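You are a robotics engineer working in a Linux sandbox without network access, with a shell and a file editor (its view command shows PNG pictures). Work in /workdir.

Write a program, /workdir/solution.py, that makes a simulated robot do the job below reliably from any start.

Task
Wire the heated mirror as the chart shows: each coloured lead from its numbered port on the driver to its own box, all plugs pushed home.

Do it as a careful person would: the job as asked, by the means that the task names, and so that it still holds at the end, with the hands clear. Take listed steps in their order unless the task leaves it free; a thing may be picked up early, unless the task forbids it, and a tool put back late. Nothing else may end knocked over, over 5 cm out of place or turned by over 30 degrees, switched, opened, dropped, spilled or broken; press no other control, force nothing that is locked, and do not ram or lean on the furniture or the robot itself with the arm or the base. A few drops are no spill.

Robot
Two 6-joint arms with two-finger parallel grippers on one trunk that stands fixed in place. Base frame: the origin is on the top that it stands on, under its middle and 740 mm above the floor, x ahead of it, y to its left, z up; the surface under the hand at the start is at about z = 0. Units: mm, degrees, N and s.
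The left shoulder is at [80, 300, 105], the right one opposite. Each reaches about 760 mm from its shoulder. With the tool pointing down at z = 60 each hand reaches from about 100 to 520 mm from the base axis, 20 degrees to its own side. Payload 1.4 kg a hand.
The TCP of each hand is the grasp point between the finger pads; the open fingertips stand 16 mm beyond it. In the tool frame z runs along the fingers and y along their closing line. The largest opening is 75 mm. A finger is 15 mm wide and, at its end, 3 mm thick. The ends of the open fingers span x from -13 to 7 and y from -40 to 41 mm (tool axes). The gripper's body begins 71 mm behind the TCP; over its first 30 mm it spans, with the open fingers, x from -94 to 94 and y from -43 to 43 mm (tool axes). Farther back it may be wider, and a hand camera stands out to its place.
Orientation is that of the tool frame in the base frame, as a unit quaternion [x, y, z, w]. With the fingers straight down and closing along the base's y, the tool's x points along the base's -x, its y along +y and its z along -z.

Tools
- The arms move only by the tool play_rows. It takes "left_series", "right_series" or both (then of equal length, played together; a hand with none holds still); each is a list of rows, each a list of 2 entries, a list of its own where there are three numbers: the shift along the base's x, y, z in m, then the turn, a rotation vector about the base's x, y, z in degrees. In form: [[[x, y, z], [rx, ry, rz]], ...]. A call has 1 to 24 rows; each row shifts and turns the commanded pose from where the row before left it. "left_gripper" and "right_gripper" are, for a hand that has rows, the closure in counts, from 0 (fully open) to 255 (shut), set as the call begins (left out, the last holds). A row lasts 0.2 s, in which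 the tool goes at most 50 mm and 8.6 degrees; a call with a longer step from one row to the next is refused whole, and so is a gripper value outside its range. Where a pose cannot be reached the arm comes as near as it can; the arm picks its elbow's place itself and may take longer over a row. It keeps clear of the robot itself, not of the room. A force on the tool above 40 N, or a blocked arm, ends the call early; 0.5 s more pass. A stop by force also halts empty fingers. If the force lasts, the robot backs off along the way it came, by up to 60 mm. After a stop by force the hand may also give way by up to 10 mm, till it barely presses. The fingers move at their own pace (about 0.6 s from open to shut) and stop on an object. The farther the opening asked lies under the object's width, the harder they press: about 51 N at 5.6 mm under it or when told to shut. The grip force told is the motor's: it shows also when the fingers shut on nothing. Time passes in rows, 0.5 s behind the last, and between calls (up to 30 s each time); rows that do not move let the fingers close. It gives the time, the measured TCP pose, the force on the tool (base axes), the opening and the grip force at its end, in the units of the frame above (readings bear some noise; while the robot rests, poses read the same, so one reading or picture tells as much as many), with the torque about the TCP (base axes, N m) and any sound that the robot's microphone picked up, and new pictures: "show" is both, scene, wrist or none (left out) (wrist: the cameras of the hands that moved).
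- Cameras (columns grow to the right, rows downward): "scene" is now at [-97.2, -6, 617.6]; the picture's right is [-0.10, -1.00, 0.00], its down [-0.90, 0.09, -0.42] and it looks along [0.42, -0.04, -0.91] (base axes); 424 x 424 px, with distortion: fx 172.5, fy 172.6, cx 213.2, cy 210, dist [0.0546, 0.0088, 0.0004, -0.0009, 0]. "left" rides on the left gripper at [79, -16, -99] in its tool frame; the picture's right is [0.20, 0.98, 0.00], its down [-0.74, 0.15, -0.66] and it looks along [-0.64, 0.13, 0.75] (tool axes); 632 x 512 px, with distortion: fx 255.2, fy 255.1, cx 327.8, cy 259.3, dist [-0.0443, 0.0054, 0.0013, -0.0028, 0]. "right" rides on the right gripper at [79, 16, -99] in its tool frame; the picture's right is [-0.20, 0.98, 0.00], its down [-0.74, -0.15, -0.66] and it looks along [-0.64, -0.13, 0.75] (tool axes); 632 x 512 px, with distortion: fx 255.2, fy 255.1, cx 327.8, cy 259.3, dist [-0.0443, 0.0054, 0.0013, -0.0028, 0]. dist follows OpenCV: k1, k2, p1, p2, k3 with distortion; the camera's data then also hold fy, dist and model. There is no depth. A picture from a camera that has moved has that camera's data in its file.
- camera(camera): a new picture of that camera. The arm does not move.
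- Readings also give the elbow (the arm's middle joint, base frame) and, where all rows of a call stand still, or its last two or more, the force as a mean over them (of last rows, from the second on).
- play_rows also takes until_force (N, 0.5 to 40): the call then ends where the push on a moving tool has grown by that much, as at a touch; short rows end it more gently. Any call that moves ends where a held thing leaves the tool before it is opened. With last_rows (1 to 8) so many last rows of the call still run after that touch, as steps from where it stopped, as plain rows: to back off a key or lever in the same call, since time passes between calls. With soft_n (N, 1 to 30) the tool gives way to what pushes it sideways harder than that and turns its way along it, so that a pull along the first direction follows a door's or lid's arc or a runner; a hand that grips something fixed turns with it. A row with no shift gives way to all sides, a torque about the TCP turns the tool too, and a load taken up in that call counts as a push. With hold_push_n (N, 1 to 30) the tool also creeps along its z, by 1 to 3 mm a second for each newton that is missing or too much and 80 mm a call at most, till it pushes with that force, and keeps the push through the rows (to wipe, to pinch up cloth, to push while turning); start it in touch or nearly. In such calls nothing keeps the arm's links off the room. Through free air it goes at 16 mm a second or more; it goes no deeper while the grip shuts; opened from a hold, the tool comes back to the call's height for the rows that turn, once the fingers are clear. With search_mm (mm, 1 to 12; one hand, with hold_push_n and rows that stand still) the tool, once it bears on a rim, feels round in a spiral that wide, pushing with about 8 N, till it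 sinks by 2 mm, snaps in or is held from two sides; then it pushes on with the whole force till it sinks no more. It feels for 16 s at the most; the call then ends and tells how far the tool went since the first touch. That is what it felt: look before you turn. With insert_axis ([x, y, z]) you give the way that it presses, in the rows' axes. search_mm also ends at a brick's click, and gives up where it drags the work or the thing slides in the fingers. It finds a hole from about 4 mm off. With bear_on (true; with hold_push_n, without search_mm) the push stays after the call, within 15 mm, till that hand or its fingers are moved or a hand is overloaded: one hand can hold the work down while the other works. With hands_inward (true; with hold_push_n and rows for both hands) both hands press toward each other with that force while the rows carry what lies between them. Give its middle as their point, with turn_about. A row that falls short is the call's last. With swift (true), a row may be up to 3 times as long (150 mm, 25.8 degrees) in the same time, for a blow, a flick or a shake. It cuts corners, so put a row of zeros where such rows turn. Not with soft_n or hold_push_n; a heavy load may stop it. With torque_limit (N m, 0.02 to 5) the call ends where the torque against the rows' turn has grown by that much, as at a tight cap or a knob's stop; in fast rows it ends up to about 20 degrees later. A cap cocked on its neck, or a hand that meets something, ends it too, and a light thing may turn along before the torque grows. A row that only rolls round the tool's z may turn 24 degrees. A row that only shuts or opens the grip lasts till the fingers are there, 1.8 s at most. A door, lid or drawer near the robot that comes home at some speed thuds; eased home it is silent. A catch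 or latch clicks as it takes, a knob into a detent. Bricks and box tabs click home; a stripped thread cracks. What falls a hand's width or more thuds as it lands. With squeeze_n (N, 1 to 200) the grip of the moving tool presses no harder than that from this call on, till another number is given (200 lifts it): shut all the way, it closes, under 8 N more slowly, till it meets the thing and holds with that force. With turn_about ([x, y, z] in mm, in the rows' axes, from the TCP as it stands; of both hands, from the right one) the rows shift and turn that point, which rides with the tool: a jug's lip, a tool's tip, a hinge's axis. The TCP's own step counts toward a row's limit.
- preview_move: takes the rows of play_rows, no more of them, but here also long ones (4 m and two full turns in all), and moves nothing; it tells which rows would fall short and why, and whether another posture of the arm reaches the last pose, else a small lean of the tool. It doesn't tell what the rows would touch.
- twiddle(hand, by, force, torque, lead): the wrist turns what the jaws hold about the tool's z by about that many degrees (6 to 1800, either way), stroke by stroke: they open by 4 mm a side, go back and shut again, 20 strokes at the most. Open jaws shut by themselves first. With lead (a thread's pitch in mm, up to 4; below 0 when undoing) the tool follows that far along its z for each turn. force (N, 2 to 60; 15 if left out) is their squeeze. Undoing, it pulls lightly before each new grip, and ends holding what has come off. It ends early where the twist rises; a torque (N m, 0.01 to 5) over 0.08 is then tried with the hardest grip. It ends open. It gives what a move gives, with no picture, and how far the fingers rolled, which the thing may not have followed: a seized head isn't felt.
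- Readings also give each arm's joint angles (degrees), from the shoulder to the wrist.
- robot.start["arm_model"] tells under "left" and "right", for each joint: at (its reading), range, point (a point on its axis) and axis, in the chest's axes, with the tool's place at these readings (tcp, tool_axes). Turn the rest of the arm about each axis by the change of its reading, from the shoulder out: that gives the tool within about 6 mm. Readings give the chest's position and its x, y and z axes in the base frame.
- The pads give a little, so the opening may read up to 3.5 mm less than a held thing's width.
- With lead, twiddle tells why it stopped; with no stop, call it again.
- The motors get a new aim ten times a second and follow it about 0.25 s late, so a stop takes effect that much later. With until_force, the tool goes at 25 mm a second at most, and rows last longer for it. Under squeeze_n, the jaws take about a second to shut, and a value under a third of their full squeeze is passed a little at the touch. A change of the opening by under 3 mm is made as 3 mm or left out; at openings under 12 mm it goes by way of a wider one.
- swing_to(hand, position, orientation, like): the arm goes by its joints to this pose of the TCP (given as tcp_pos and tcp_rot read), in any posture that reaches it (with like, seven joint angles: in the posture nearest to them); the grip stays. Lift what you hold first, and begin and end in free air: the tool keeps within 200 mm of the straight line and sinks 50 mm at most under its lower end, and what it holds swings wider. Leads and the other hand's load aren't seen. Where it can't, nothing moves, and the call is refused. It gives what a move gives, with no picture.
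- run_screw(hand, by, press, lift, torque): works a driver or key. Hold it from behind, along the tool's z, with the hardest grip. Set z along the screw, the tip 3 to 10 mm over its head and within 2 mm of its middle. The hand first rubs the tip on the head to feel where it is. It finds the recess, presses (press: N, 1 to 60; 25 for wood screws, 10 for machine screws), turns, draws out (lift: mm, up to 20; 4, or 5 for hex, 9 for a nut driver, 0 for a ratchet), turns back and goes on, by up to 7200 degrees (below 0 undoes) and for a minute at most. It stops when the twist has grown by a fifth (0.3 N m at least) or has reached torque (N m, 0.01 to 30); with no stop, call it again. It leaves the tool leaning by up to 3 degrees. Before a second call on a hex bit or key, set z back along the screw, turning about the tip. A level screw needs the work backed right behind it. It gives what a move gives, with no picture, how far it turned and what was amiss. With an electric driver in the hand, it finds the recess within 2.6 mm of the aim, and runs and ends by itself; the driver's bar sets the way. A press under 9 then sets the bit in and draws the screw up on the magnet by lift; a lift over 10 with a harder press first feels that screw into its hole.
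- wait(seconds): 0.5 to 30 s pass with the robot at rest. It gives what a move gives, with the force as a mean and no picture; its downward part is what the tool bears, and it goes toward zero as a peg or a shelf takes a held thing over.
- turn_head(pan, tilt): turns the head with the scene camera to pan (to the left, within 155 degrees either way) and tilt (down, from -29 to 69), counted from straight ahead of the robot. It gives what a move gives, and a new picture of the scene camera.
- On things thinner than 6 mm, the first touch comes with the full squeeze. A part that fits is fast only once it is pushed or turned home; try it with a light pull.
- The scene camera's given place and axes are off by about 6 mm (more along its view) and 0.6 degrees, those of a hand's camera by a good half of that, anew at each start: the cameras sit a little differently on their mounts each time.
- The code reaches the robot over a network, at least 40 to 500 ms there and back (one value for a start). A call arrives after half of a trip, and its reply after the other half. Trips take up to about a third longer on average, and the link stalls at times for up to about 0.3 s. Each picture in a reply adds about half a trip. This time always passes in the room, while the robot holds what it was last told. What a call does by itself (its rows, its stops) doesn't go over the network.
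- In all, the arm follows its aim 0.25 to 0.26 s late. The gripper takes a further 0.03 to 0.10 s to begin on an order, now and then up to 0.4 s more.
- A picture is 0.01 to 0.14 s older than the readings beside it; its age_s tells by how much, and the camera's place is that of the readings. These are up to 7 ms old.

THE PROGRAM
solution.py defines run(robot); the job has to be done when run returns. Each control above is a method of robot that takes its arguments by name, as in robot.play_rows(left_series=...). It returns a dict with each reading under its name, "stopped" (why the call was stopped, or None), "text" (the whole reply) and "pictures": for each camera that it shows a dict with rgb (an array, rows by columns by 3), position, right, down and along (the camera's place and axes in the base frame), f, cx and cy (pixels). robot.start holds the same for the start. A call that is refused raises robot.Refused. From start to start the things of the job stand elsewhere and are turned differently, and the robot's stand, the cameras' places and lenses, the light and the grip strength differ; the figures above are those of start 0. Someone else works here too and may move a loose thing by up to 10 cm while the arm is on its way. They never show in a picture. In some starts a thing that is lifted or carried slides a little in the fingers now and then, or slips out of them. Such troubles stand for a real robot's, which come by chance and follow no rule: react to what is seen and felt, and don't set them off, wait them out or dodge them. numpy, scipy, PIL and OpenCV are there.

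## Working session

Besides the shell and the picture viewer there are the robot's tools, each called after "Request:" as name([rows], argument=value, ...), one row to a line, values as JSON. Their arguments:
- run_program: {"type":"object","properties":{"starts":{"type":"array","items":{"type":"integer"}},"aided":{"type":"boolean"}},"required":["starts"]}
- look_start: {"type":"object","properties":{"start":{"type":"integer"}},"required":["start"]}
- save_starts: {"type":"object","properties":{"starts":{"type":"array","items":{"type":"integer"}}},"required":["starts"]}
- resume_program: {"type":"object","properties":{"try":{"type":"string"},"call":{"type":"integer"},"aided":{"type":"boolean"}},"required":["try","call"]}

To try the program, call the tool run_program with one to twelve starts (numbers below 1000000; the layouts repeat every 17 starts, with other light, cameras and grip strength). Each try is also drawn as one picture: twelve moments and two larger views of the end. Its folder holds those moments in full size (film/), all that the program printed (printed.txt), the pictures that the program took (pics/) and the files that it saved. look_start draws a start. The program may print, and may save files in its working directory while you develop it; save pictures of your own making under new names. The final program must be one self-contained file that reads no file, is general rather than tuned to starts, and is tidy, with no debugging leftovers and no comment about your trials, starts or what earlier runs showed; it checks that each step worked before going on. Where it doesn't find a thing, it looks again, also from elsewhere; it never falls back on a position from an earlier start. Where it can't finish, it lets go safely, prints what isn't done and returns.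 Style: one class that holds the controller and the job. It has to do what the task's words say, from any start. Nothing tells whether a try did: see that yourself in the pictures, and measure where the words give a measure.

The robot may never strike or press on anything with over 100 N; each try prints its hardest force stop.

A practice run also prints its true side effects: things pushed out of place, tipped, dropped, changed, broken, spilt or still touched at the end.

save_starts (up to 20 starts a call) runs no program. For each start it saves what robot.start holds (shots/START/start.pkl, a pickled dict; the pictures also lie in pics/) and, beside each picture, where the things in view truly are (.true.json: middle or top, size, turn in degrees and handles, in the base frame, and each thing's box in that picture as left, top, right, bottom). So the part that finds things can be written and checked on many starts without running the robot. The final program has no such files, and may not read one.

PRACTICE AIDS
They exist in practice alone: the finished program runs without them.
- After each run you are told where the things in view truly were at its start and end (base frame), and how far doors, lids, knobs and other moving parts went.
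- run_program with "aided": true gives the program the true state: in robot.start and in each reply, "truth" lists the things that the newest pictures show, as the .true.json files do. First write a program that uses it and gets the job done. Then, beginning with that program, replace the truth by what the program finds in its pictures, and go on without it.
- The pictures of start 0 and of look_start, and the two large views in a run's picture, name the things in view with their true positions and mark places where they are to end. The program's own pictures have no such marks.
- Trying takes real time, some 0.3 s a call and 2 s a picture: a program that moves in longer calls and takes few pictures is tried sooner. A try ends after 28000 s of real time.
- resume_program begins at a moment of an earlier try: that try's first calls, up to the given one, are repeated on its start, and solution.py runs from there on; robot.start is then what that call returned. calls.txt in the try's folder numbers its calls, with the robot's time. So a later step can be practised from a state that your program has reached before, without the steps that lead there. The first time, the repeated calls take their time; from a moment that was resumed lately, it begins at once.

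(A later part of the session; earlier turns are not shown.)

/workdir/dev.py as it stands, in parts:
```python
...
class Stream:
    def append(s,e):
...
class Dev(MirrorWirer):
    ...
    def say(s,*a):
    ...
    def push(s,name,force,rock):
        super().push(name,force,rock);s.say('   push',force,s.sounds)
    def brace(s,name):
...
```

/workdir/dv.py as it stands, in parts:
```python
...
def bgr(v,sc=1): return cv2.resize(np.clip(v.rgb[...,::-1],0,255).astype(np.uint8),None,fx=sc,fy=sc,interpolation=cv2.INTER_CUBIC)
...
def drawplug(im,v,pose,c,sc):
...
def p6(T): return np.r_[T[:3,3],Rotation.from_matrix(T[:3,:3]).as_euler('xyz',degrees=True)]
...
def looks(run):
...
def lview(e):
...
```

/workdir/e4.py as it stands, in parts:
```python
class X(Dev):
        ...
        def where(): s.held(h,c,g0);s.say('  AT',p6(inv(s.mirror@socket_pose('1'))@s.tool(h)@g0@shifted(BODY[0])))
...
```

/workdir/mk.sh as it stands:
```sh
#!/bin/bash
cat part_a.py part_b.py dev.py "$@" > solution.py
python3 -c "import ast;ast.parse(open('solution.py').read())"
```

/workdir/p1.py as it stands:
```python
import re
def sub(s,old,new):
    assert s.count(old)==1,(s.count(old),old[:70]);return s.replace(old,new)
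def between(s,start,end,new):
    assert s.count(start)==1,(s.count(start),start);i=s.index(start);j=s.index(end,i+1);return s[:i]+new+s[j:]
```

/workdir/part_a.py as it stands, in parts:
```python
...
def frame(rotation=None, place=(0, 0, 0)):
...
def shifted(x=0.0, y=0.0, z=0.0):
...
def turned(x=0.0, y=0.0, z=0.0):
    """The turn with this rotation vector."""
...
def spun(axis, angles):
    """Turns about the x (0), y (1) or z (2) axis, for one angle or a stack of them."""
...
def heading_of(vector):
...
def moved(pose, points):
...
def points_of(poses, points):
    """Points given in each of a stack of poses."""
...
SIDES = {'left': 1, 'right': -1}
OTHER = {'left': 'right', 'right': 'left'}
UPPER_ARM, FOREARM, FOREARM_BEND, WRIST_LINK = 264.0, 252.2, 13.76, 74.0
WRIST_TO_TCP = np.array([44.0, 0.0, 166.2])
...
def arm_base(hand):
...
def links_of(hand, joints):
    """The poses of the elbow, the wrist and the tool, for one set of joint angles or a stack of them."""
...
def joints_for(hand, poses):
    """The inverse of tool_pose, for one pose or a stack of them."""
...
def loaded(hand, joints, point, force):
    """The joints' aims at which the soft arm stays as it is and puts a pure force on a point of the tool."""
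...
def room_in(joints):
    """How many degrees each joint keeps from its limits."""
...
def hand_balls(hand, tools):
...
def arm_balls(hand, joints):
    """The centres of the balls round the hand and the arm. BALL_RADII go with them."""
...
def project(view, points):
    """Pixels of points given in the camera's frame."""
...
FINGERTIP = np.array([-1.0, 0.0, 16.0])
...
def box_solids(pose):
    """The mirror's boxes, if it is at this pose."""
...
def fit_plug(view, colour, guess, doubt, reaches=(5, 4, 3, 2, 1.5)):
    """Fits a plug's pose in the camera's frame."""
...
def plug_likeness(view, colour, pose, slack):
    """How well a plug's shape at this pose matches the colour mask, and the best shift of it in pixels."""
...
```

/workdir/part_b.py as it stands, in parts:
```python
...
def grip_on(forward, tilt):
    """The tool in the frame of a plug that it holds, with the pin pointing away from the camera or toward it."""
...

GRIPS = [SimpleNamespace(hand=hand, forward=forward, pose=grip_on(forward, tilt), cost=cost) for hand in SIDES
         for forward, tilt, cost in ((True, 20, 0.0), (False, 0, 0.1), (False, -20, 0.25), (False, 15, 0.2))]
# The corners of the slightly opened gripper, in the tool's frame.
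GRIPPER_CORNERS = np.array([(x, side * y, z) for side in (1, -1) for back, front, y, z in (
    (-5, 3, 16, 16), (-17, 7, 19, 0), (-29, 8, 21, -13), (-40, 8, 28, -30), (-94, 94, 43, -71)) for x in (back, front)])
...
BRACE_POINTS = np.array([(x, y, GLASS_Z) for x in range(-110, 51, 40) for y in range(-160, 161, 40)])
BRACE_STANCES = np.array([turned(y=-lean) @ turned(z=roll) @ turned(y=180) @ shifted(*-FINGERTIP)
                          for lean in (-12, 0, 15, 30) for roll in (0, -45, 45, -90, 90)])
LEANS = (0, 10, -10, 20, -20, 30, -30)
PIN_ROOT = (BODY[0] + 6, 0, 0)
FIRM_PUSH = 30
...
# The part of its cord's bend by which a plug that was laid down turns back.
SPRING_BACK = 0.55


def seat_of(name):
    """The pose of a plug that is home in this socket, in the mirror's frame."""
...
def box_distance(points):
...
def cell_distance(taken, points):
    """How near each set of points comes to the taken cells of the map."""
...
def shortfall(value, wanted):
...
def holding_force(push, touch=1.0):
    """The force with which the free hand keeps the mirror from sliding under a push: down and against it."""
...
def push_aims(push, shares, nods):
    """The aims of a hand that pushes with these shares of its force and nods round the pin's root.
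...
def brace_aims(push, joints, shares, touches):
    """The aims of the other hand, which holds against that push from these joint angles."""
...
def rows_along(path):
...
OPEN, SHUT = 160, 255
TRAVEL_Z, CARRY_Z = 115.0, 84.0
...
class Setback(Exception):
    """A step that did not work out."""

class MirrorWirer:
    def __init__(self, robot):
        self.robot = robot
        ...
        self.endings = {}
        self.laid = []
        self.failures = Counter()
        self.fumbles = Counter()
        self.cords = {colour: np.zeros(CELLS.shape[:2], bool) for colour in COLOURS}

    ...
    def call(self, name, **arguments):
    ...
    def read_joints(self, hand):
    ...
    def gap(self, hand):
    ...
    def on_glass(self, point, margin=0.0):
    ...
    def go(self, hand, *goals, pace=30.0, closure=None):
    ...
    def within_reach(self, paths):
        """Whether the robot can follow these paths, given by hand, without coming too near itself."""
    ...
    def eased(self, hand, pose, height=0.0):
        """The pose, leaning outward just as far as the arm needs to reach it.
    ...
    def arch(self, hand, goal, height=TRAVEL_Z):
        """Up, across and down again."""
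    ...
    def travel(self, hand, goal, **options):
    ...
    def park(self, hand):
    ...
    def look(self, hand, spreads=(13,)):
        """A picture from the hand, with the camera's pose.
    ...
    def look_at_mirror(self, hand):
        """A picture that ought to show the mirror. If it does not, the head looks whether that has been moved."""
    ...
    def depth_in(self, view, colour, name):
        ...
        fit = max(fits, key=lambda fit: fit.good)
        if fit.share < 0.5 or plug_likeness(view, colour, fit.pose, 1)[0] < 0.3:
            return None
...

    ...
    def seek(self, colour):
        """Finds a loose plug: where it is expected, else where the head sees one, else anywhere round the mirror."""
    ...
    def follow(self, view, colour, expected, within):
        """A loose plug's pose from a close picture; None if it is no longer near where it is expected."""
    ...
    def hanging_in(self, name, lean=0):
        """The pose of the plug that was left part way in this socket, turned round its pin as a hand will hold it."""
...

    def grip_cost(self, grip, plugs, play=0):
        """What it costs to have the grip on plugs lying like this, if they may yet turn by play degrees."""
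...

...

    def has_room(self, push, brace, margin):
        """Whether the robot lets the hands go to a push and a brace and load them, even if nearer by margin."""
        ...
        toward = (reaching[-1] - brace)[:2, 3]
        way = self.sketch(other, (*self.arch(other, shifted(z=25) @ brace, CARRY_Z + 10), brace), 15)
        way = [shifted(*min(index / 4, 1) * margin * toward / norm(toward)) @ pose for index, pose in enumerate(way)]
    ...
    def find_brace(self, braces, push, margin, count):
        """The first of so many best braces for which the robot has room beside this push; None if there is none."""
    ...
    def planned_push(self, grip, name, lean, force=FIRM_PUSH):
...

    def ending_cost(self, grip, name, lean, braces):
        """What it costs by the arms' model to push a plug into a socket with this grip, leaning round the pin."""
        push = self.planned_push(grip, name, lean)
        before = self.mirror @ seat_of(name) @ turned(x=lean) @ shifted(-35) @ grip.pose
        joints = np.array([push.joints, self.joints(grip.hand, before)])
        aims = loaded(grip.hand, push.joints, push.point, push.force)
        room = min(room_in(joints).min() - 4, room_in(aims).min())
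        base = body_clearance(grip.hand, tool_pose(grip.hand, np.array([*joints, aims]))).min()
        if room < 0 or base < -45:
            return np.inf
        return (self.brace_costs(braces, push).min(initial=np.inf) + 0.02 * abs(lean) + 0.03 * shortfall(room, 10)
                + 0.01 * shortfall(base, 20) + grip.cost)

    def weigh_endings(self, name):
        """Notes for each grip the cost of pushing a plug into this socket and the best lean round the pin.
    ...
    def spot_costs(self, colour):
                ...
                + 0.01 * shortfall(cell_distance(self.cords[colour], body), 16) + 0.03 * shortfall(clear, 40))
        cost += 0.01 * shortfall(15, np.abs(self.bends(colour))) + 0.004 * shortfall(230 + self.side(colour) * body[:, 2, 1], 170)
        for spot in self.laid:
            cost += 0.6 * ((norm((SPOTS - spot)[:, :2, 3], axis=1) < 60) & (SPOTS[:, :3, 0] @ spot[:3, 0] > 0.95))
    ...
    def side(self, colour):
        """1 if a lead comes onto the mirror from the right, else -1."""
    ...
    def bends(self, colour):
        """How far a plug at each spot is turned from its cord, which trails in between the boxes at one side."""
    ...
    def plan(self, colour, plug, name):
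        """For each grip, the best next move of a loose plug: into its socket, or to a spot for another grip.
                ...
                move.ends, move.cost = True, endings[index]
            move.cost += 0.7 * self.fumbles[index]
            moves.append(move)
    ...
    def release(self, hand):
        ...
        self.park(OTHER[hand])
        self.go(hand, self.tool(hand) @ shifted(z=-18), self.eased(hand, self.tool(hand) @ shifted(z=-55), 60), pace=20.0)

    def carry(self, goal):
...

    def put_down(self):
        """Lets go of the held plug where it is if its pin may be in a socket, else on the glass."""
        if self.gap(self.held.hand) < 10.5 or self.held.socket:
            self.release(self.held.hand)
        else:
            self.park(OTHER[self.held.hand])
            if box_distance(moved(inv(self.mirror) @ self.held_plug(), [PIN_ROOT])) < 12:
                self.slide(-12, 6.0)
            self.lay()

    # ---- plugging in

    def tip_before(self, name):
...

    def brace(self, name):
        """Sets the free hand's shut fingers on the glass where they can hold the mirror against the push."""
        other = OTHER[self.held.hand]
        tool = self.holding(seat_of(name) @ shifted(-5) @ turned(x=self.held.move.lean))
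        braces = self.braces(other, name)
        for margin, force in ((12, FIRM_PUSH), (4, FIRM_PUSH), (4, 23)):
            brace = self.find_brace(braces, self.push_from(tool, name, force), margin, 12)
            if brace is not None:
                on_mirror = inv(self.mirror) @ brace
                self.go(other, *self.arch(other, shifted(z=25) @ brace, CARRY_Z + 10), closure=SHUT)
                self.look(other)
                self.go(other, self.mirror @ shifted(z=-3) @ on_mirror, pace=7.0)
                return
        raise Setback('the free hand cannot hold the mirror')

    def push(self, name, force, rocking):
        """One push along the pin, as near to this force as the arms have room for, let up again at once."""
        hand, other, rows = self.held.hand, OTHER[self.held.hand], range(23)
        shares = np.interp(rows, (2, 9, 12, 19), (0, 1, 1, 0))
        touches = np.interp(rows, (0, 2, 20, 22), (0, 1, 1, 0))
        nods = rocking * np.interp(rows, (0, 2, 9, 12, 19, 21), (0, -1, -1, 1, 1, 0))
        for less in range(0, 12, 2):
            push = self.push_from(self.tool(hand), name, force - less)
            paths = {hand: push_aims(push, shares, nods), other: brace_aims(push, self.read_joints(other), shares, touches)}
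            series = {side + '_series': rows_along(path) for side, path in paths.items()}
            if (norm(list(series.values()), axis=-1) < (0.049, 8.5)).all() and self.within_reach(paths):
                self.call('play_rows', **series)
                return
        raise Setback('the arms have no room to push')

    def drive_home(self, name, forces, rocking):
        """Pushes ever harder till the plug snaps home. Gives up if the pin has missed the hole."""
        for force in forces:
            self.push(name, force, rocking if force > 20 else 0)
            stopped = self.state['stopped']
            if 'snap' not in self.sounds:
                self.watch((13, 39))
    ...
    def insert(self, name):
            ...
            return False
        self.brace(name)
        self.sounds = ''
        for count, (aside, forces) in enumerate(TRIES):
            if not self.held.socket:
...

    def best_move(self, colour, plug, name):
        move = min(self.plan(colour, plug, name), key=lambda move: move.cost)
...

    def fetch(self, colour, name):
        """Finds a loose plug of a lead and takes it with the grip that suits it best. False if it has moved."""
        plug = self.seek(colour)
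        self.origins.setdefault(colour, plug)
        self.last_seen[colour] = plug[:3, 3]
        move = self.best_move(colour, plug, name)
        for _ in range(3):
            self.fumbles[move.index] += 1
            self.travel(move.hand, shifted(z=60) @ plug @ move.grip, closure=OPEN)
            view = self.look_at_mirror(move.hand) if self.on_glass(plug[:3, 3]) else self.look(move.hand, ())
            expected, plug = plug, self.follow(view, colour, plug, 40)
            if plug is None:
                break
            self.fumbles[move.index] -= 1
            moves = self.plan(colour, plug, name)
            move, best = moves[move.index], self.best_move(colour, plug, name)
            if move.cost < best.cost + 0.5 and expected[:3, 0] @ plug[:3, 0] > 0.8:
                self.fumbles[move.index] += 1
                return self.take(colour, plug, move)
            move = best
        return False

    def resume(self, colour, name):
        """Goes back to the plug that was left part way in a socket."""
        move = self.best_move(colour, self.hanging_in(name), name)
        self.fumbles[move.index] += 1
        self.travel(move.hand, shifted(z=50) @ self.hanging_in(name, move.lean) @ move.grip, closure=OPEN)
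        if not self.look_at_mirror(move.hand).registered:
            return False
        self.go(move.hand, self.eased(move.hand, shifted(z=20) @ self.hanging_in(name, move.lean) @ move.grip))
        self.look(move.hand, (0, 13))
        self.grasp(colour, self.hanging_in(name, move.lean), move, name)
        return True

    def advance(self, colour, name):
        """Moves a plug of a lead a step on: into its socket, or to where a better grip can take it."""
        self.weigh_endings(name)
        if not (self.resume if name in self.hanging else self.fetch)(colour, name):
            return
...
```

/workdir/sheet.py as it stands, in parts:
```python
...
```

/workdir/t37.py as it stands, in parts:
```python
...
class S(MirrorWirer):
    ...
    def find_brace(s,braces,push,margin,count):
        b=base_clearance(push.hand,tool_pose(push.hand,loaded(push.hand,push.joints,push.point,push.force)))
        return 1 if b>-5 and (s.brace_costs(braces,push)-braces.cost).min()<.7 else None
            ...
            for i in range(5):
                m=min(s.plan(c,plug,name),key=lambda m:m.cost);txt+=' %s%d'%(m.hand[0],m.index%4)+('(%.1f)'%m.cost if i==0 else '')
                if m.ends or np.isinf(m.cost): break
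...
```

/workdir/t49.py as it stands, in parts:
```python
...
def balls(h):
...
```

```bash
cd /workdir && cat > p5.py <<'EOF'
from p1 import *
a=open('part_a.py').read();b=open('part_b.py').read()
a=between(a,"# The room that the robot keeps round its right hand","def arm_base(hand):",'''# The room that the robot keeps round its right arm, as balls on the links: link, x, y, z, radius.
ARM_BALLS = np.array([(0, -21, 0, -21, 67), (0, -6, 0, -126, 44), (0, -6, 0, -230, 51), (0, -10, 0, -277, 55),
                      (1, -43, 0, 168, 52), (1, -31, 0, 125, 37), (1, -80, 0, 52, 88), (2, 40, 0, 63, 33),
                      (2, 6, 0, -4, 50), (3, 2, 0, 64, 36), (3, 4, 0, 5, 38), (4, -16, 0, -119, 20),
                      (4, -40, 0, -70, 20), (4, -8, 0, -10, 15), (4, 95, 28, -115, 8)]
                     + [(4, x, side * y, z, radius) for side in (1, -1) for x, y, z, radius in (
                         (2, 43, 9, 4), (-25, 48, -2, 1), (6, 67, -62, 2), (-33, 72, -59, 0), (-77, 69, -53, 1),
                         (-99, 54, -61, 2), (64, 24, -108, 4))])
HAND_BALLS = ARM_BALLS[ARM_BALLS[:, 0] == 4, 1:]
# The arms' bases and their plates, the head's mast and its foot, as upright slabs at both sides:
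# x, y, half width along y, top, rounding.
ROBOT_PARTS = np.array([(60, 300, 0, 128, 60), (60, 300, 75, 42, 40), (5, 0, 0, 700, 15), (5, 0, 13, 38, 45)])


''')
a=between(a,"def links_of(hand, joints):","def joints_for(",'''def links_of(hand, joints):
    """The poses of the arm's links from the elbow to the tool, for one set of joint angles or a stack of them."""
    heading, shoulder, bend, pitch, swing, roll = np.moveaxis(joints, -1, 0)
    elbow = shifted(*arm_base(hand)) @ spun(2, heading) @ shifted(20) @ spun(1, shoulder) @ shifted(z=UPPER_ARM)
    forearm = elbow @ spun(1, bend - FOREARM_BEND)
    wrist = forearm @ shifted(z=FOREARM) @ spun(1, pitch + FOREARM_BEND - 90)
    hub = wrist @ shifted(WRIST_LINK) @ spun(2, swing)
    return elbow, forearm, wrist, hub, hub @ spun(0, -roll) @ spun(1, 90) @ shifted(*WRIST_TO_TCP)


def tool_pose(hand, joints):
    return links_of(hand, joints)[-1]


''')
a=between(a,"def hand_balls(hand, tools):","# ---------------------------------------------------------------- pictures",'''def arm_balls(hand, joints):
    """The centres of the balls round the arm."""
    return np.concatenate([points_of(link, ARM_BALLS[ARM_BALLS[:, 0] == index, 1:4] * (1, -SIDES[hand], 1))
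                           for index, link in enumerate(links_of(hand, joints))], -2)


def arm_clearance(balls, other):
    """How far two arms keep from each other, given the centres of their balls."""
    apart = norm(balls[..., :, None, :] - other[..., None, :, :], axis=-1)
    return (apart - ARM_BALLS[:, 4:] - ARM_BALLS[:, 4]).min((-2, -1))


def body_clearance(hand, tools):
    """How far the hand keeps from the robot's fixed parts at these poses."""
    x, y, z = np.moveaxis(points_of(tools, HAND_BALLS[:, :3] * (1, -SIDES[hand], 1)), -1, 0)[..., None]
    middle_x, middle_y, half, top, rounding = ROBOT_PARTS.T
    outside = np.maximum([np.abs(x - middle_x), np.abs(np.abs(y) - middle_y) - half, z - top], 0)
    return (norm(outside, axis=0) - rounding - HAND_BALLS[:, 3:]).min((-2, -1))


''')
open('part_a.py','w').write(a)
EOF
python3 p5.py && cat > t56.py <<'EOF'
import pickle
exec(open('part_a.py').read())
np.set_printoptions(precision=1,suppress=True,linewidth=200)
Q,Y,G,ap=pickle.load(open('pairdata.pkl','rb'));k=ap<45;Q,Y=Q[k],Y[k]
lo=arm_clearance(arm_balls('left',Q[:,0]),arm_balls('right',Q[:,1]))
print('hit',np.percentile(lo[Y<0],[5,25,50,75,90,95,99]),'free',np.percentile(lo[Y>0],[0,1,2,5,10,25]))
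edge,free,kinds=pickle.load(open('bodyedge.pkl','rb'));print(np.percentile(body_clearance('right',edge),[1,5,25,50,75,95,99]))
EOF
python3 t56.py; grep -hE "plan .*(LAMP|HEATER|SENSOR)" runs/027_*/trace.txt | awk '{print}' | python3 -c "
import sys,re
last=None
for l in sys.stdin:
    m=re.search(r'plan (\w+) ([A-Z ]+) from \[([^\]]*)\]',l)
    if m and m.group(2)!=last: print(m.group(1)[0],[int(float(x)) for x in m.group(3).split()],end='; ')
    last=m.group(2) if m else last
"; grep -E "plan|SETBACK" runs/027_start10/trace.txt | cut -c1-150 | tail -22
```

```text
hit [-43.1 -21.5 -11.1  -4.4   0.2   3.1  12.7] free [-79.  -21.9  -9.6  -2.5   1.    7.5]
[-20.6 -13.4  -4.3   0.2   4.   15.   29.7]
g [-79, 217, 116]; y [-13, -271, -76]; b [-130, 367, 102]; r [43, -386, -66]; y [-81, -217, -123]; g [-28, 268, 86]; r [-116, -373, -103]; b [22, 385, 70]; y [-68, -267, -96]; g [-76, 314, 92]; r [-71, -382, -101]; b [-60, 387, 91]; y [-24, -281, -91]; g [78, 259, 126]; r [-12, -400, -77]; b [-1, 391, 77]; g [-94, 15, -113]; y [-113, -299, -111]; g [-4, 307, 77]; b [15, 386, 70]; r [-129, -368, -104]; y [-77, -269, -105]; b [-51, 366, 100]; r [-63, -388, -93]; g [90, 243, 121]; y [-36, -289, -77]; g [-89, 306, 96]; b [-97, 376, 96]; r [23, -388, -72]; g [-95, 303, 100]; y [-13, -263, -86]; b [-108, 372, 94]; y [-30, -295, -86]; g [-104, 277, 114]; r [2, -387, -79]; b [-125, 366, 104];  40   51  plan yellow 1 from [ -60.7 -302.  -176.4] [inf inf inf inf inf inf 3.4 inf] 6 [-50.  30. 120.]
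 42   55  plan yellow 1 from [ -63.4 -304.1 -175.9] [inf inf inf inf inf inf 3.6 inf] 6 [-50.  30. 120.]
 58   81  plan yellow 1 from [-50.   28.7 109.5] [inf 2.6 2.  2.9 2.3 inf inf inf] 2 END lean 10
 62   95  plan yellow 1 from [-50.3  28.8 110.8] [inf 2.6 inf 2.9 2.3 inf inf inf] 4 [ 10. 150. -12.]
 66  111  plan yellow 1 from [-50.   28.1 110.2] [inf 2.6 2.  2.9 2.3 inf inf inf] 2 END lean 10
 84  146  plan yellow 1 from [  8.7 153.1  58.5] [0.7 2.8 2.  3.  2.6 inf inf inf] 0 END lean 0
 86  152  plan yellow 1 from [  8.1 153.2  57.6] [0.5 2.8 2.  3.  2.6 inf inf inf] 0 END lean 0
139  216  plan yellow LAMP A from [ -81.2 -217.5 -123. ] [inf inf inf inf inf inf inf inf] 0 END lean 10
139  216 SETBACK no hand can take the yellow plug where it is
142  226  plan yellow LAMP A from [ -80.6 -216.4 -124.5] [inf inf inf inf inf inf inf inf] 0 END lean 10
142  226 SETBACK no hand can take the yellow plug where it is
145  236  plan yellow LAMP A from [ -80.6 -216.3 -124. ] [inf inf inf inf inf inf inf inf] 0 END lean 10
145  236 SETBACK no hand can take the yellow plug where it is
148  247  plan yellow LAMP A from [ -80.6 -216.5 -124.1] [inf inf inf inf inf inf inf inf] 0 END lean 10
148  247 SETBACK no hand can take the yellow plug where it is
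151  257  plan yellow LAMP A from [ -80.7 -216.6 -124.5] [inf inf inf inf inf inf inf inf] 0 END lean 10
151  257 SETBACK no hand can take the yellow plug where it is
154  268  plan yellow LAMP A from [ -80.7 -216.5 -124.4] [inf inf inf inf inf inf inf inf] 0 END lean 10
154  268 SETBACK no hand can take the yellow plug where it is
```

```bash
cd /workdir && grep -B7 -A3 "did not arrive" runs/027_start0/trace.txt runs/027_start7/trace.txt | cut -c1-200; sed -n 138,143p runs/027_start0/calls.txt | cut -c1-420
```

```text
runs/027_start0/trace.txt-130  256 INSERT green left 0 4 lean -30 mirror [289.7 -31.3 -11.6] [(288, -26, 27, -101.0, 0)]
runs/027_start0/trace.txt-133  261     look l 221 0.84  corr [ 0.9 -2.4 -1.2  0.1 -0.1  0.4] F [-2.9, 3.0, 1.8] gap 12.2
runs/027_start0/trace.txt-133  261    at [-36.6  -1.3  40.4 -29.6  -0.6  -0.5] true [-36.6  -2.1  41. ] 90 held [-1.1 -0.  -0.1 -2.7]  
runs/027_start0/trace.txt-135  263     look l 181 0.83  corr [-1.   0.4  0.  -0.2 -0.1  0. ] F [-0.3, 0.1, 1.8] gap 12.0
runs/027_start0/trace.txt-135  263    at [-31.2  -0.2   2.6 -30.   -0.4   0.3] true [-31.7  -1.1   3. ] 89 held [-0.7  0.1 -0.3 -3.8]  
runs/027_start0/trace.txt-137  264     look l 172 0.83  corr [ 0.3 -0.5  0.3  0.1  0.  -0.1] F [-4.4, 4.1, 0.3] gap 12.0
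runs/027_start0/trace.txt-137  264    at [-25.8   1.1  -1.2 -29.9  -0.1   0.6] true [-25.8   0.   -1. ] 89 held [-0.6  0.2 -0.4 -4.1]  
runs/027_start0/trace.txt:140  274 SETBACK the right hand did not arrive
runs/027_start0/trace.txt-147  294 ADVANCE green 4
runs/027_start0/trace.txt-150  300     look r 371 0.88  corr [ 0.6 -0.4  1.1 -0.1 -0.2 -0.2] F [-1.0, -3.0, -1.1] gap 27.9
runs/027_start0/trace.txt-150  300   seek green calls 3 [   1.2 -117.1   18.8   -0.2  -76.1] [(266, -141, 19, 3.0, 90)]
--
runs/027_start7/trace.txt- 47  104     look r 214 0.84  corr [ 0.2 -3.1  0.6  0.1  0.2 -0.3] F [-3.2, 0.3, -1.0] gap 12.2
runs/027_start7/trace.txt- 47  104    at [-38.2  -4.4  35.2  29.6  -0.4   0. ] true [-38.3  -3.5  35. ] 90 held [-0.6 -0.   0.8 -3.8]  
runs/027_start7/trace.txt- 49  107     look r 174 0.83  corr [-0.9  0.4  0.2  0.2  0.  -0.1] F [1.5, 0.5, 3.4] gap 12.2
runs/027_start7/trace.txt- 49  107    at [-30.6   1.3   5.4  30.1  -0.8  -0.1] true [-31.3   2.1   6. ] 91 held [-0.8  0.   1.  -3. ]  
runs/027_start7/trace.txt- 51  109     look r 167 0.84  corr [ 0.3  0.4  0.6 -0.  -0.  -0.1] F [-5.4, -1.5, 0.1] gap 12.2
runs/027_start7/trace.txt- 51  109    at [-27.   -1.9  -2.8  29.9   0.9  -0.1] true [-27.6  -1.2  -2. ] 89 held [-1.7  0.1  1.9 -2.8]  
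runs/027_start7/trace.txt- 55  119     look l 275 0.86  corr [ 2.4 -3.1 -0.4 -0.3 -0.3 -0.5] F [-0.2, -2.5, 11.7] gap 0.0
runs/027_start7/trace.txt: 56  122 SETBACK the left hand did not arrive
runs/027_start7/trace.txt- 62  139 ADVANCE yellow 1
runs/027_start7/trace.txt- 64  145     look r 212 0.86  corr [-1.8  1.7  2.3 -0.1 -0.3  0.1] F [-0.8, -1.7, -0.5] gap 28.2
runs/027_start7/trace.txt- 64  145   seek yellow calls 2 [14.2 85.8 19.6  6.5 88.8] [(349, -66, 19, 170.0, 90)]
138 265.2 s preview_move
139 271.0 s play_rows
140 274.0 s play_rows
141 279.6 s play_rows
142 282.1 s play_rows
143 283.7 s play_rows
```

```bash
cd /workdir && cat show.py dv.py | head -40; python3 show.py 027_start7 51 55; python3 - <<'EOF'
import dv,numpy as np
exec(open('/workdir/part_a.py').read())
np.set_printoptions(precision=1,suppress=True,linewidth=200)
for e in dv.looks('027_start7'):
    if e['n'] in(51,55):
        s=e['state']
        for h in SIDES:
            T=frame(Rotation.from_quat(s[h+'_tcp_rot']).as_matrix(),s[h+'_tcp_pos']);print(e['n'],h,(inv(e['mirror'])@T)[:3].T.round(2).tolist(),joints_for(h,T),s[h+'_force'])
        q=[joints_for(h,frame(Rotation.from_quat(s[h+'_tcp_rot']).as_matrix(),s[h+'_tcp_pos'])) for h in SIDES];print(arm_clearance(arm_balls('left',q[0]),arm_balls('right',q[1])))
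EOF
```

```text
# show.py run n1 n2 ... : hand pictures with fitted mirror drawn
import sys
from dv import *
ims=[];run=None
for a in sys.argv[1:]:
    if '_' in a: L=looks(a);continue
    e=min([e for e in L if e['hand']!='scene'],key=lambda e:abs(e['n']-int(a)));v=lview(e);im=bgr(v)
    drawmirror(im,v,inv(e['camera'])@e['mirror'],1)
    if e['held']: drawplug(im,v,e['tic']@e['held']['pose'],e['held']['colour'],1)
    cv2.putText(im,'%d %s %s'%(e['n'],e['hand'],e['reg']),(5,20),0,.6,(255,0,255),2);ims.append(im[:400,40:600])
sheet(ims,min(len(ims),3),'v/a.png')
import pickle,json,time,glob
from part_a import *
import part_a as A
from sheet import sheet
np.set_printoptions(precision=1,suppress=True,linewidth=170)
def bgr(v,sc=1): return cv2.resize(np.clip(v.rgb[...,::-1],0,255).astype(np.uint8),None,fx=sc,fy=sc,interpolation=cv2.INTER_CUBIC)
def dots(im,uv,sc,col,r=1):
    for u in uv: cv2.circle(im,tuple(((u+.5)*sc-.5).round().astype(int)),r,col,-1)
def drawplug(im,v,pose,c,sc):
    dots(im,project(v,moved(pose,plug_outline(v,pose,c)[:,:3])),sc,(255,0,255));dots(im,project(v,moved(pose,[[A.BODY[0]+PIN_LENGTH[c],0,0]])),sc,(255,255,0),2)
def drawmirror(im,v,pose,sc): dots(im,project(v,moved(pose,mirror_outline(v,pose)[:,:3])),sc,(0,200,0))
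def p6(T): return np.r_[T[:3,3],Rotation.from_matrix(T[:3,:3]).as_euler('xyz',degrees=True)]
def tcp(o,h): return frame(Rotation.from_quat(o[h+'_tcp_rot']).as_matrix(),o[h+'_tcp_pos'])
def looks(run):
    L=[]
    with open(sorted(glob.glob(f'runs/{run}*/looks.pkl'),key=len)[0],'rb') as f:
        while f.peek(1):
            e=pickle.load(f);L+=e if isinstance(e,list) else [e]
    return L
def lview(e):
    v=make_view(dict(e['pic'],rgb=cv2.imdecode(e['pic']['rgb'],1)));v.blinds=gripper_solids(e['tic'],e['gap']);v.camera=e['camera'];return v
51 left [[-0.14, -0.97, -0.18], [-0.99, 0.13, 0.05], [-0.02, 0.19, -0.98], [-339.49, 635.64, 153.1]] [ 73.9  -4.3 101.5  72.2   2.4  -2.3] [0.2, 0.2, 0.9]
51 right [[-0.96, 0.22, -0.16], [0.12, 0.88, 0.45], [0.24, 0.42, -0.88], [13.77, 39.69, 28.8]] [ 21.8   8.2 123.5  22.6  13.1 -45.6] [-5.4, -1.5, 0.1]
377.2219094596483
55 left [[0.64, 0.77, -0.02], [0.74, -0.61, 0.29], [0.21, -0.2, -0.96], [-118.05, 112.75, 70.0]] [-68.3   8.2 110.6  44.8   4.3 -71.9] [-0.2, -2.5, 11.7]
55 right [[-0.96, 0.22, -0.16], [0.13, 0.88, 0.45], [0.24, 0.42, -0.88], [16.53, 38.75, 29.1]] [ 21.8   8.1 123.5  22.5  13.1 -45.6] [-1.7, -0.3, 0.2]
19.783834671877578
```

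View /workdir/v/a.png

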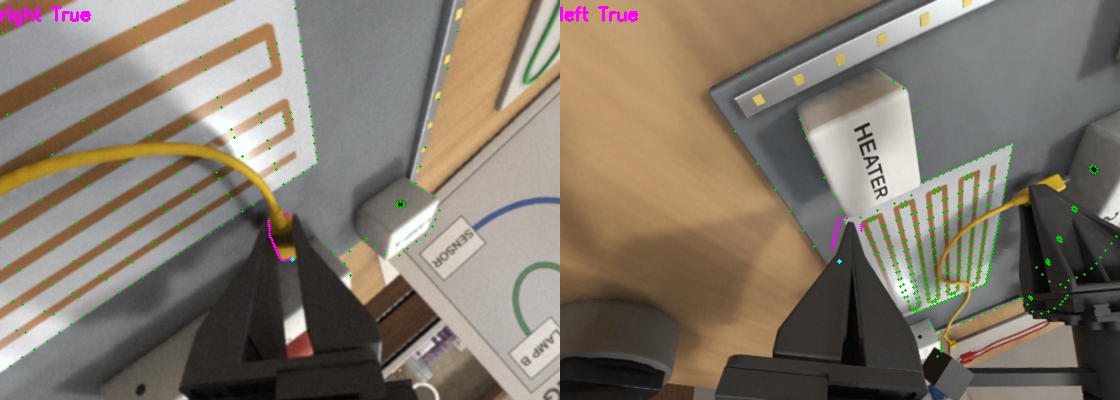

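```bash
cd /workdir && grep -A14 "INSPECT" runs/027_start4/trace.txt | cut -c1-110 | head -24; grep -n "depth yellow 1 None" runs/027_start4/trace.txt | head -4
```

```text
597 1484 INSPECT
599 1487     look l 290 0.91  corr [ 1.9 -0.   0.7  0.4  0.5  0.2] F [-1.2, 1.7, -1.7] gap 27.9
599 1487    depth blue SENSOR -0.8
601 1490     look l 209 0.88  corr [ 0.2 -0.7 -1.2 -0.1 -0.4  0.2] F [-3.1, 1.0, -1.8] gap 27.9
601 1490    depth red 3 -0.7
603 1493     look l 203 0.87  corr [-0.6 -0.7  0.1  0.1  0.1  0.1] F [1.6, 0.1, -0.2] gap 27.9
603 1493    depth blue 2 -1.0
605 1496     look l 200 0.86  corr [-0.4  0.1 -0.5 -0.   0.   0. ] F [0.1, -1.3, 0.3] gap 27.9
605 1496    depth yellow 1 None
607 1499     look l 277 0.90  corr [-1.1  0.6  0.1  0.1  0.1 -0.1] F [-7.8, 0.5, -4.9] gap 27.9
607 1499    depth yellow 1 None
609 1502     look l 294 0.90  corr [ 0.5  1.1  0.6  0.1  0.1 -0.2] F [3.8, -1.1, 2.1] gap 27.9
609 1502    depth yellow 1 None
611 1505     look l 320 0.87  corr [-1.2 -1.4 -0.6  0.  -0.4  0.2] F [1.3, -0.2, 0.9] gap 27.9
611 1505    depth red HEATER 0.2
--
786 1845 INSPECT
788 1848     look l 66 0.84  corr [ 2.1 -0.2 -0.7  0.   0.6 -0.1] F [-2.4, 2.5, -2.1] gap 27.9
788 1848    depth green LAMP B -0.9
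790 1851     look l 248 0.91  corr [-1.2 -0.2  1.5 -0.  -0.3  0. ] F [4.0, -3.3, 1.7] gap 27.9
790 1851    depth blue SENSOR -0.2
792 1854     look l 154 0.85  corr [ 0.8  0.1 -0.6  0.3 -0.1  0.2] F [-2.0, 1.2, -1.2] gap 27.9
792 1854    depth green 4 -1.2
794 1857     look l 180 0.87  corr [ 0.2 -2.1 -0.3 -0.5 -0.2  0.1] F [1.4, -0.1, 0.1] gap 27.9
558:605 1496    depth yellow 1 None
560:607 1499    depth yellow 1 None
562:609 1502    depth yellow 1 None
```

```bash
cd /workdir && cat > t57.py <<'EOF'
from dv import *
exec(open('part_b.py').read())
L=looks('027_start4');ims=[]
for e in L:
    if e['n'] in (605,607,609):
        v=lview(e);seat=inv(e['camera'])@e['mirror']@seat_of('1');v.blinds+=box_solids(inv(v.camera)@e['mirror'])
        fits=[fit_plug(v,'yellow',seat@shifted(x)@turned(x=roll),(3,1,1.5,12,5,3)) for x,roll in product((0,-6),(0,20,-20))]
        f=max(fits,key=lambda f:f.good);print(e['n'],f.share,f.good,plug_likeness(v,'yellow',f.pose,1)[0],p6(inv(seat)@f.pose))
        im=bgr(v,5);drawplug(im,v,f.pose,'yellow',5);u=(project(v,seat[:3,3])*5).astype(int);ims.append(im[u[1]-150:u[1]+150,u[0]-170:u[0]+170])
sheet(ims,3,'v/a.png')
EOF
python3 t57.py
```

```text
605 0.7204939867578013 40.347663258436874 0.11838438203386725 [ 0.9  1.1 -0.3  6.7  2.5 -0.7]
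607 0.7312567818628807 40.95037978432132 0.1940342876540712 [ 0.8  0.6 -0.2  3.5  2.7 -0.4]
609 0.7136060701438949 39.961939928058115 -0.062229037284851074 [ 0.6  0.7 -0.2 -2.9  0.2 -1. ]
```

View /workdir/v/a.png

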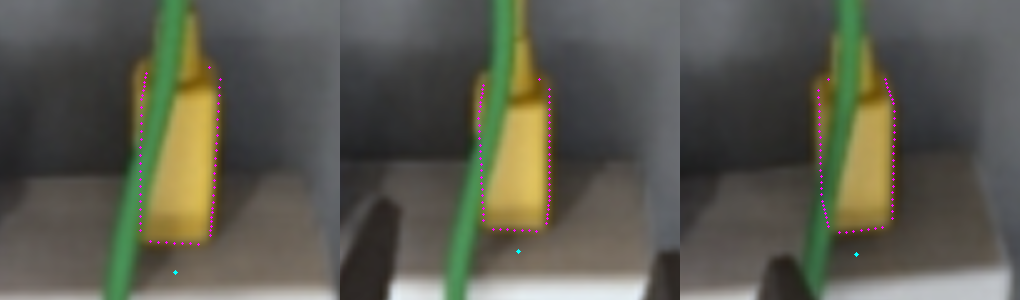

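```bash
cd /workdir && cat > p6.py <<'EOF'
from p1 import *
b=open('part_b.py').read()
b=between(b,"GRIPS = [","# The corners of the slightly","""GRIPS = [SimpleNamespace(hand=hand, forward=forward, pose=grip_on(forward, tilt), cost=cost) for hand in SIDES
         for forward, tilt, cost in ((True, 20, 0.0), (False, 0, 0.1), (False, -20, 0.25), (False, 15, 0.2),
                                     (True, 30, 0.5), (True, 5, 0.5), (False, -32, 0.7))]
""")
b=sub(b,"LEANS = (0, 10, -10, 20, -20, 30, -30)","LEANS = (0, 10, -10, 20, -20, 30, -30, 42, -42)")
b=sub(b,"""        if fit.share < 0.5 or plug_likeness(view, colour, fit.pose, 1)[0] < 0.3:""","""        if fit.share < 0.5 or plug_likeness(view, colour, fit.pose, 1)[0] < -0.25:""")
b=between(b,"    def grip_cost(self","    def has_room(",'''    def box_clearance(self, tools):
        return box_distance(points_of(inv(self.mirror) @ tools, GRIPPER_CORNERS))

    def grip_cost(self, grip, plugs, play=0):
        """What it costs to have the grip on plugs lying like this, if they may yet turn by play degrees."""
        tools = plugs @ grip.pose
        room = room_in(self.joints(grip.hand, tools))
        clear, body = self.box_clearance(tools), body_clearance(grip.hand, tools)
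        cost = (0.03 * shortfall(room[..., 5], 8 + play) + 0.1 * shortfall(room.min(-1), 8)
                + 0.1 * shortfall(clear, 6) + 0.04 * shortfall(body, 25) + grip.cost)
        return np.where((room.min(-1) > 2) & (clear > 0) & (body > 0), cost, np.inf)

    def braces(self, hand, name):
        """The poses in which a hand can hold the mirror against a push into this socket, and what they cost."""
        points, seat = moved(self.mirror, BRACE_POINTS), self.mirror @ seat_of(name)
        poses = spun(2, heading_of((points - arm_base(hand)).T))
        poses[:, :3, 3] = points
        poses = (poses[:, None] @ BRACE_STANCES).reshape(-1, 4, 4)
        joints, tips = self.joints(hand, poses), points_of(inv(self.mirror) @ poses, [FINGERTIP])
        aims = loaded(hand, joints, FINGERTIP, holding_force(FIRM_PUSH * seat[:3, 0]))
        clear = self.box_clearance(poses)
        body = body_clearance(hand, tool_pose(hand, np.array([joints, aims]))).min(0)
        lever = (seat_of(name)[:3, 3] - 0.75 * tips[:, 0]) @ seat_of(name)[:3, 1]
        cords = cell_distance(np.any(list(self.cords.values()), axis=0), tips)
        cost = (0.6 * (lever / 160) ** 2 + 1 + poses[:, 2, 2] + 0.05 * shortfall(cords, 15)
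                + 0.03 * shortfall(clear, 20) + 0.05 * shortfall(body, 25))
        for spent in self.spent_braces:
            cost += 3 * (norm((poses - spent)[:, :3, 3], axis=1) < 30) * (poses[:, :3, 0] @ spent[:3, 0] > 0.8)
        usable = (room_in(joints).min(1) > 5) & (room_in(aims).min(1) > 2) & (clear > 10) & (body > 5)
        stages = np.array([self.joints(hand, shifted(z=CARRY_Z - 20) @ poses), joints, aims])
        return SimpleNamespace(poses=poses[usable], cost=cost[usable], balls=arm_balls(hand, stages[:, usable]))

    def brace_costs(self, braces, push):
        """What each brace costs beside a hand that makes this push."""
        aims = loaded(push.hand, push.joints, push.point, push.force)
        own = arm_balls(push.hand, np.array([push.joints, push.joints, aims]))
        apart = arm_clearance(braces.balls, own[:, None]).min(0)
        return braces.cost + 0.02 * shortfall(apart, 45) + 0.1 * shortfall(apart, 15)

''')
b=between(b,"    def ending_cost(self","    def weigh_endings(",'''    def ending_cost(self, grip, name, lean, braces):
        """What it costs by the arms' model to push a plug into a socket with this grip, leaning round the pin."""
        push = self.planned_push(grip, name, lean)
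        tools = self.mirror @ seat_of(name) @ turned(x=lean) @ np.array([np.eye(4), shifted(-35)]) @ grip.pose
        joints, aims = self.joints(grip.hand, tools), loaded(grip.hand, push.joints, push.point, push.force)
        room = min(room_in(joints).min() - 4, room_in(aims).min())
        body = body_clearance(grip.hand, tool_pose(grip.hand, np.array([*joints, aims]))).min()
        if room < -4 or body < -20 or self.box_clearance(tools).min() < 3.5:
            return np.inf
        return (self.brace_costs(braces, push).min(initial=np.inf) + 0.02 * abs(lean) + 0.03 * shortfall(30, abs(lean))
                + 0.04 * shortfall(room, 10) + 0.04 * shortfall(body, 20) + grip.cost)

''')
b=sub(b,"""        cost += 0.01 * shortfall(15, np.abs(self.bends(colour))) + 0.004 * shortfall(230 + self.side(colour) * body[:, 2, 1], 170)
""","""        inward = self.side(colour) * body[:, 2, 1]
        cost += 0.01 * shortfall(15, np.abs(self.bends(colour))) + 0.004 * shortfall(inward, -60)
        if colour not in self.seated.values():
            cost += 0.02 * shortfall(75, inward)
""")
b=sub(b,"""        self.laid = []
        self.failures""","""        self.laid = []
        self.spent_braces = []
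        self.failures""")
b=sub(b,"""        self.go(hand, self.tool(hand) @ shifted(z=-18), self.eased(hand, self.tool(hand) @ shifted(z=-55), 60), pace=20.0)
""","""        tool = self.tool(hand)
        self.go(hand, self.eased(hand, tool @ shifted(z=-18)), self.eased(hand, tool @ shifted(z=-55), 60), pace=20.0)
""")
b=between(b,"    def put_down(self):","    # ---- plugging in",'''    def put_down(self):
        """Lays the held plug on the glass, unless it sticks in a socket. Then it is left there."""
        held = self.held
        if self.gap(held.hand) < 10.5 or (held.socket and not self.withdraw(held.socket)):
            self.release(held.hand)
        else:
            self.park(OTHER[held.hand])
            if box_distance(moved(inv(self.mirror) @ self.held_plug(), [PIN_ROOT])) < 12:
                self.slide(-12, 6.0)
            self.lay()

''')
b=between(b,"    def brace(self, name):","    def drive_home(",'''    def brace(self, name):
        """Sets the free hand's shut fingers on the glass where they can hold the mirror against the push."""
        other = OTHER[self.held.hand]
        tool = self.holding(seat_of(name) @ shifted(-5) @ turned(x=self.held.move.lean))
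        braces = self.braces(other, name)
        for margin, force in ((12, FIRM_PUSH), (4, FIRM_PUSH), (4, 23)):
            brace = self.find_brace(braces, self.push_from(tool, name, force), margin, 12)
            if brace is not None:
                self.spent_braces.append(brace)
                on_mirror = inv(self.mirror) @ brace
                self.go(other, *self.arch(other, shifted(z=50) @ brace, CARRY_Z + 10), closure=SHUT)
                self.look(other)
                self.go(other, self.mirror @ shifted(z=-3) @ on_mirror, pace=8.0)
                return
        raise Setback('the free hand cannot hold the mirror')

    def push(self, name, force, rocking):
        """One push along the pin, as near to this force as the arms have room for, let up again at once.

        False if they have no room.
        """
        hand, other, rows = self.held.hand, OTHER[self.held.hand], range(23)
        shares = np.interp(rows, (2, 9, 12, 19), (0, 1, 1, 0))
        touches = np.interp(rows, (0, 2, 20, 22), (0, 1, 1, 0))
        nods = rocking * np.interp(rows, (0, 2, 9, 12, 19, 21), (0, -1, -1, 1, 1, 0))
        for less, rock in product((0, 2, 4, 6, 8), (1, 0)):
            push = self.push_from(self.tool(hand), name, force - less)
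            paths = {hand: push_aims(push, shares, rock * nods),
                     other: brace_aims(push, self.read_joints(other), shares, touches)}
            series = {side + '_series': rows_along(path) for side, path in paths.items()}
            if (norm(list(series.values()), axis=-1) < (0.049, 8.5)).all() and self.within_reach(paths):
                self.call('play_rows', **series)
                return True
        return False

''')
b=sub(b,"""            self.push(name, force, rocking if force > 20 else 0)
""","""            while not self.push(name, force, rocking if force > 20 else 0):
                if len(self.spent_braces) > 2:
                    raise Setback('the arms have no room to push')
                self.brace(name)
""")
b=sub(b,"""        self.brace(name)
        self.sounds = ''
""","""        self.brace(name)
        self.sounds = ''
""")
b=sub(b,"""        self.weigh_endings(name)
        if not (self.resume""","""        self.spent_braces = []
        self.weigh_endings(name)
        if not (self.resume""")
b=between(b,"    def best_move(self","    def advance(",'''    def fetch(self, colour, name):
        """Finds a loose plug of a lead and takes it with the grip that suits it best. False if it has moved."""
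        plug = self.seek(colour)
        self.origins.setdefault(colour, plug)
        self.last_seen[colour] = plug[:3, 3]
        move = cheapest(self.plan(colour, plug, name))
        for _ in range(3):
            self.fumbles[move.index] += 1
            self.travel(move.hand, shifted(z=60) @ plug @ move.grip, closure=OPEN)
            view = self.look_at_mirror(move.hand) if self.on_glass(plug[:3, 3]) else self.look(move.hand, ())
            expected, plug = plug, self.follow(view, colour, plug, 40)
            if plug is None:
                break
            moves = self.plan(colour, plug, name)
            move = moves[move.index]
            if move.cost < cheapest(moves).cost + FUMBLE_COST + 0.5 and expected[:3, 0] @ plug[:3, 0] > 0.8:
                return self.take(colour, plug, move)
            move = cheapest(moves)
        return False

    def resume(self, colour, name):
        """Goes back to the plug that was left part way in a socket."""
        move = cheapest(self.plan(colour, self.hanging_in(name), name))
        self.fumbles[move.index] += 1
        self.travel(move.hand, shifted(z=50) @ self.hanging_in(name, move.lean) @ move.grip, closure=OPEN)
        if not self.look_at_mirror(move.hand).registered:
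            return False
        self.go(move.hand, self.eased(move.hand, shifted(z=20) @ self.hanging_in(name, move.lean) @ move.grip))
        self.look(move.hand, (0, 13))
        self.grasp(colour, self.hanging_in(name, move.lean), move, name)
        return True

''')
b=sub(b,"move.cost += 0.7 * self.fumbles[index]","move.cost += FUMBLE_COST * self.fumbles[index]")
b=sub(b,"SPRING_BACK = 0.55\n","SPRING_BACK = 0.55\nFUMBLE_COST = 0.7\n")
b=sub(b,'''class MirrorWirer:
''','''def cheapest(moves):
    move = min(moves, key=lambda move: move.cost)
    if np.isinf(move.cost):
        raise Setback('no hand can take the plug where it is')
    return move


class MirrorWirer:
''')
b=sub(b,"(*self.arch(other, shifted(z=25) @ brace, CARRY_Z + 10), brace), 15)","(*self.arch(other, shifted(z=50) @ brace, CARRY_Z + 10), brace), 15)")
open('part_b.py','w').write(b)
d=open('dev.py').read()
d=sub(d,"super().push(name,force,rock);s.say('   push',force,s.sounds)","n=s.n;s.quiet=True;r=super().push(name,force,rock);s.quiet=False;s.say('   push',force,s.sounds,'' if r else 'NOROOM','' if s.n-n==2 else 'reduced %d'%(s.n-n-2));return r")
open('dev.py','w').write(d)
t=open('t37.py').read()
t=between(t,"        b=base_clearance","W={","""        b=body_clearance(push.hand,tool_pose(push.hand,loaded(push.hand,push.joints,push.point,push.force)))
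        return 1 if b>0 and (s.brace_costs(braces,push)-braces.cost)[np.argsort(s.brace_costs(braces,push))[:3]].min()<1 else None
""").replace("m.index%4","m.index%7")
open('t37.py','w').write(t)
EOF
python3 p6.py && python3 - <<'EOF'
import pickle,numpy as np
M=pickle.load(open('/workdir/mirrors.pkl','rb'));M[6]=np.array([242,-10,-10.]);pickle.dump(M,open('/workdir/mirrors.pkl','wb'))
EOF
time python3 t37.py 6 10 0 7
```

```text
6 [242 -10 -10] G l2(2.5) l0 | l1(3.5) r2 Y r2(2.3) r0 | r1(3.2)b28 r0b-52 l0 B l1(1.8) l0 | l1(3.4) l4 R r1(1.8)b34 r0 | r1(2.8)b34 l3
10 [233 -2 5] G l2(2.5) l0 | l1(3.3)b-25 l0b64 r0 Y r2(2.5) r0 | r1(3.3) r0 B l2(1.9) l0 | l1(3.7)b-28 l0
0 [288 -26 -11] G l1(2.2) l0 | l1(3.3) l0b88 r0 Y r1(1.9) r0 | r1(2.9) r0b-40 l0 B l1(1.8) l0 | l1(2.9) r3 R r1(1.7)b28 r0 | r1(1.8)b34 l1
7 [ 318 -148 -12] G l1(3.0) l4 | r1(1.7)b28 r0 Y r1(1.9) r0 | r1(2.4) r0 B l1(1.8) l0 | l1(2.8) r3 R r1(1.5) r0 | r1(1.7) l3
real	3m43.848s
user	3m34.940s
sys	0m7.773s
```

```bash
cd /workdir && ./mk.sh
```

```text
(no output)
```

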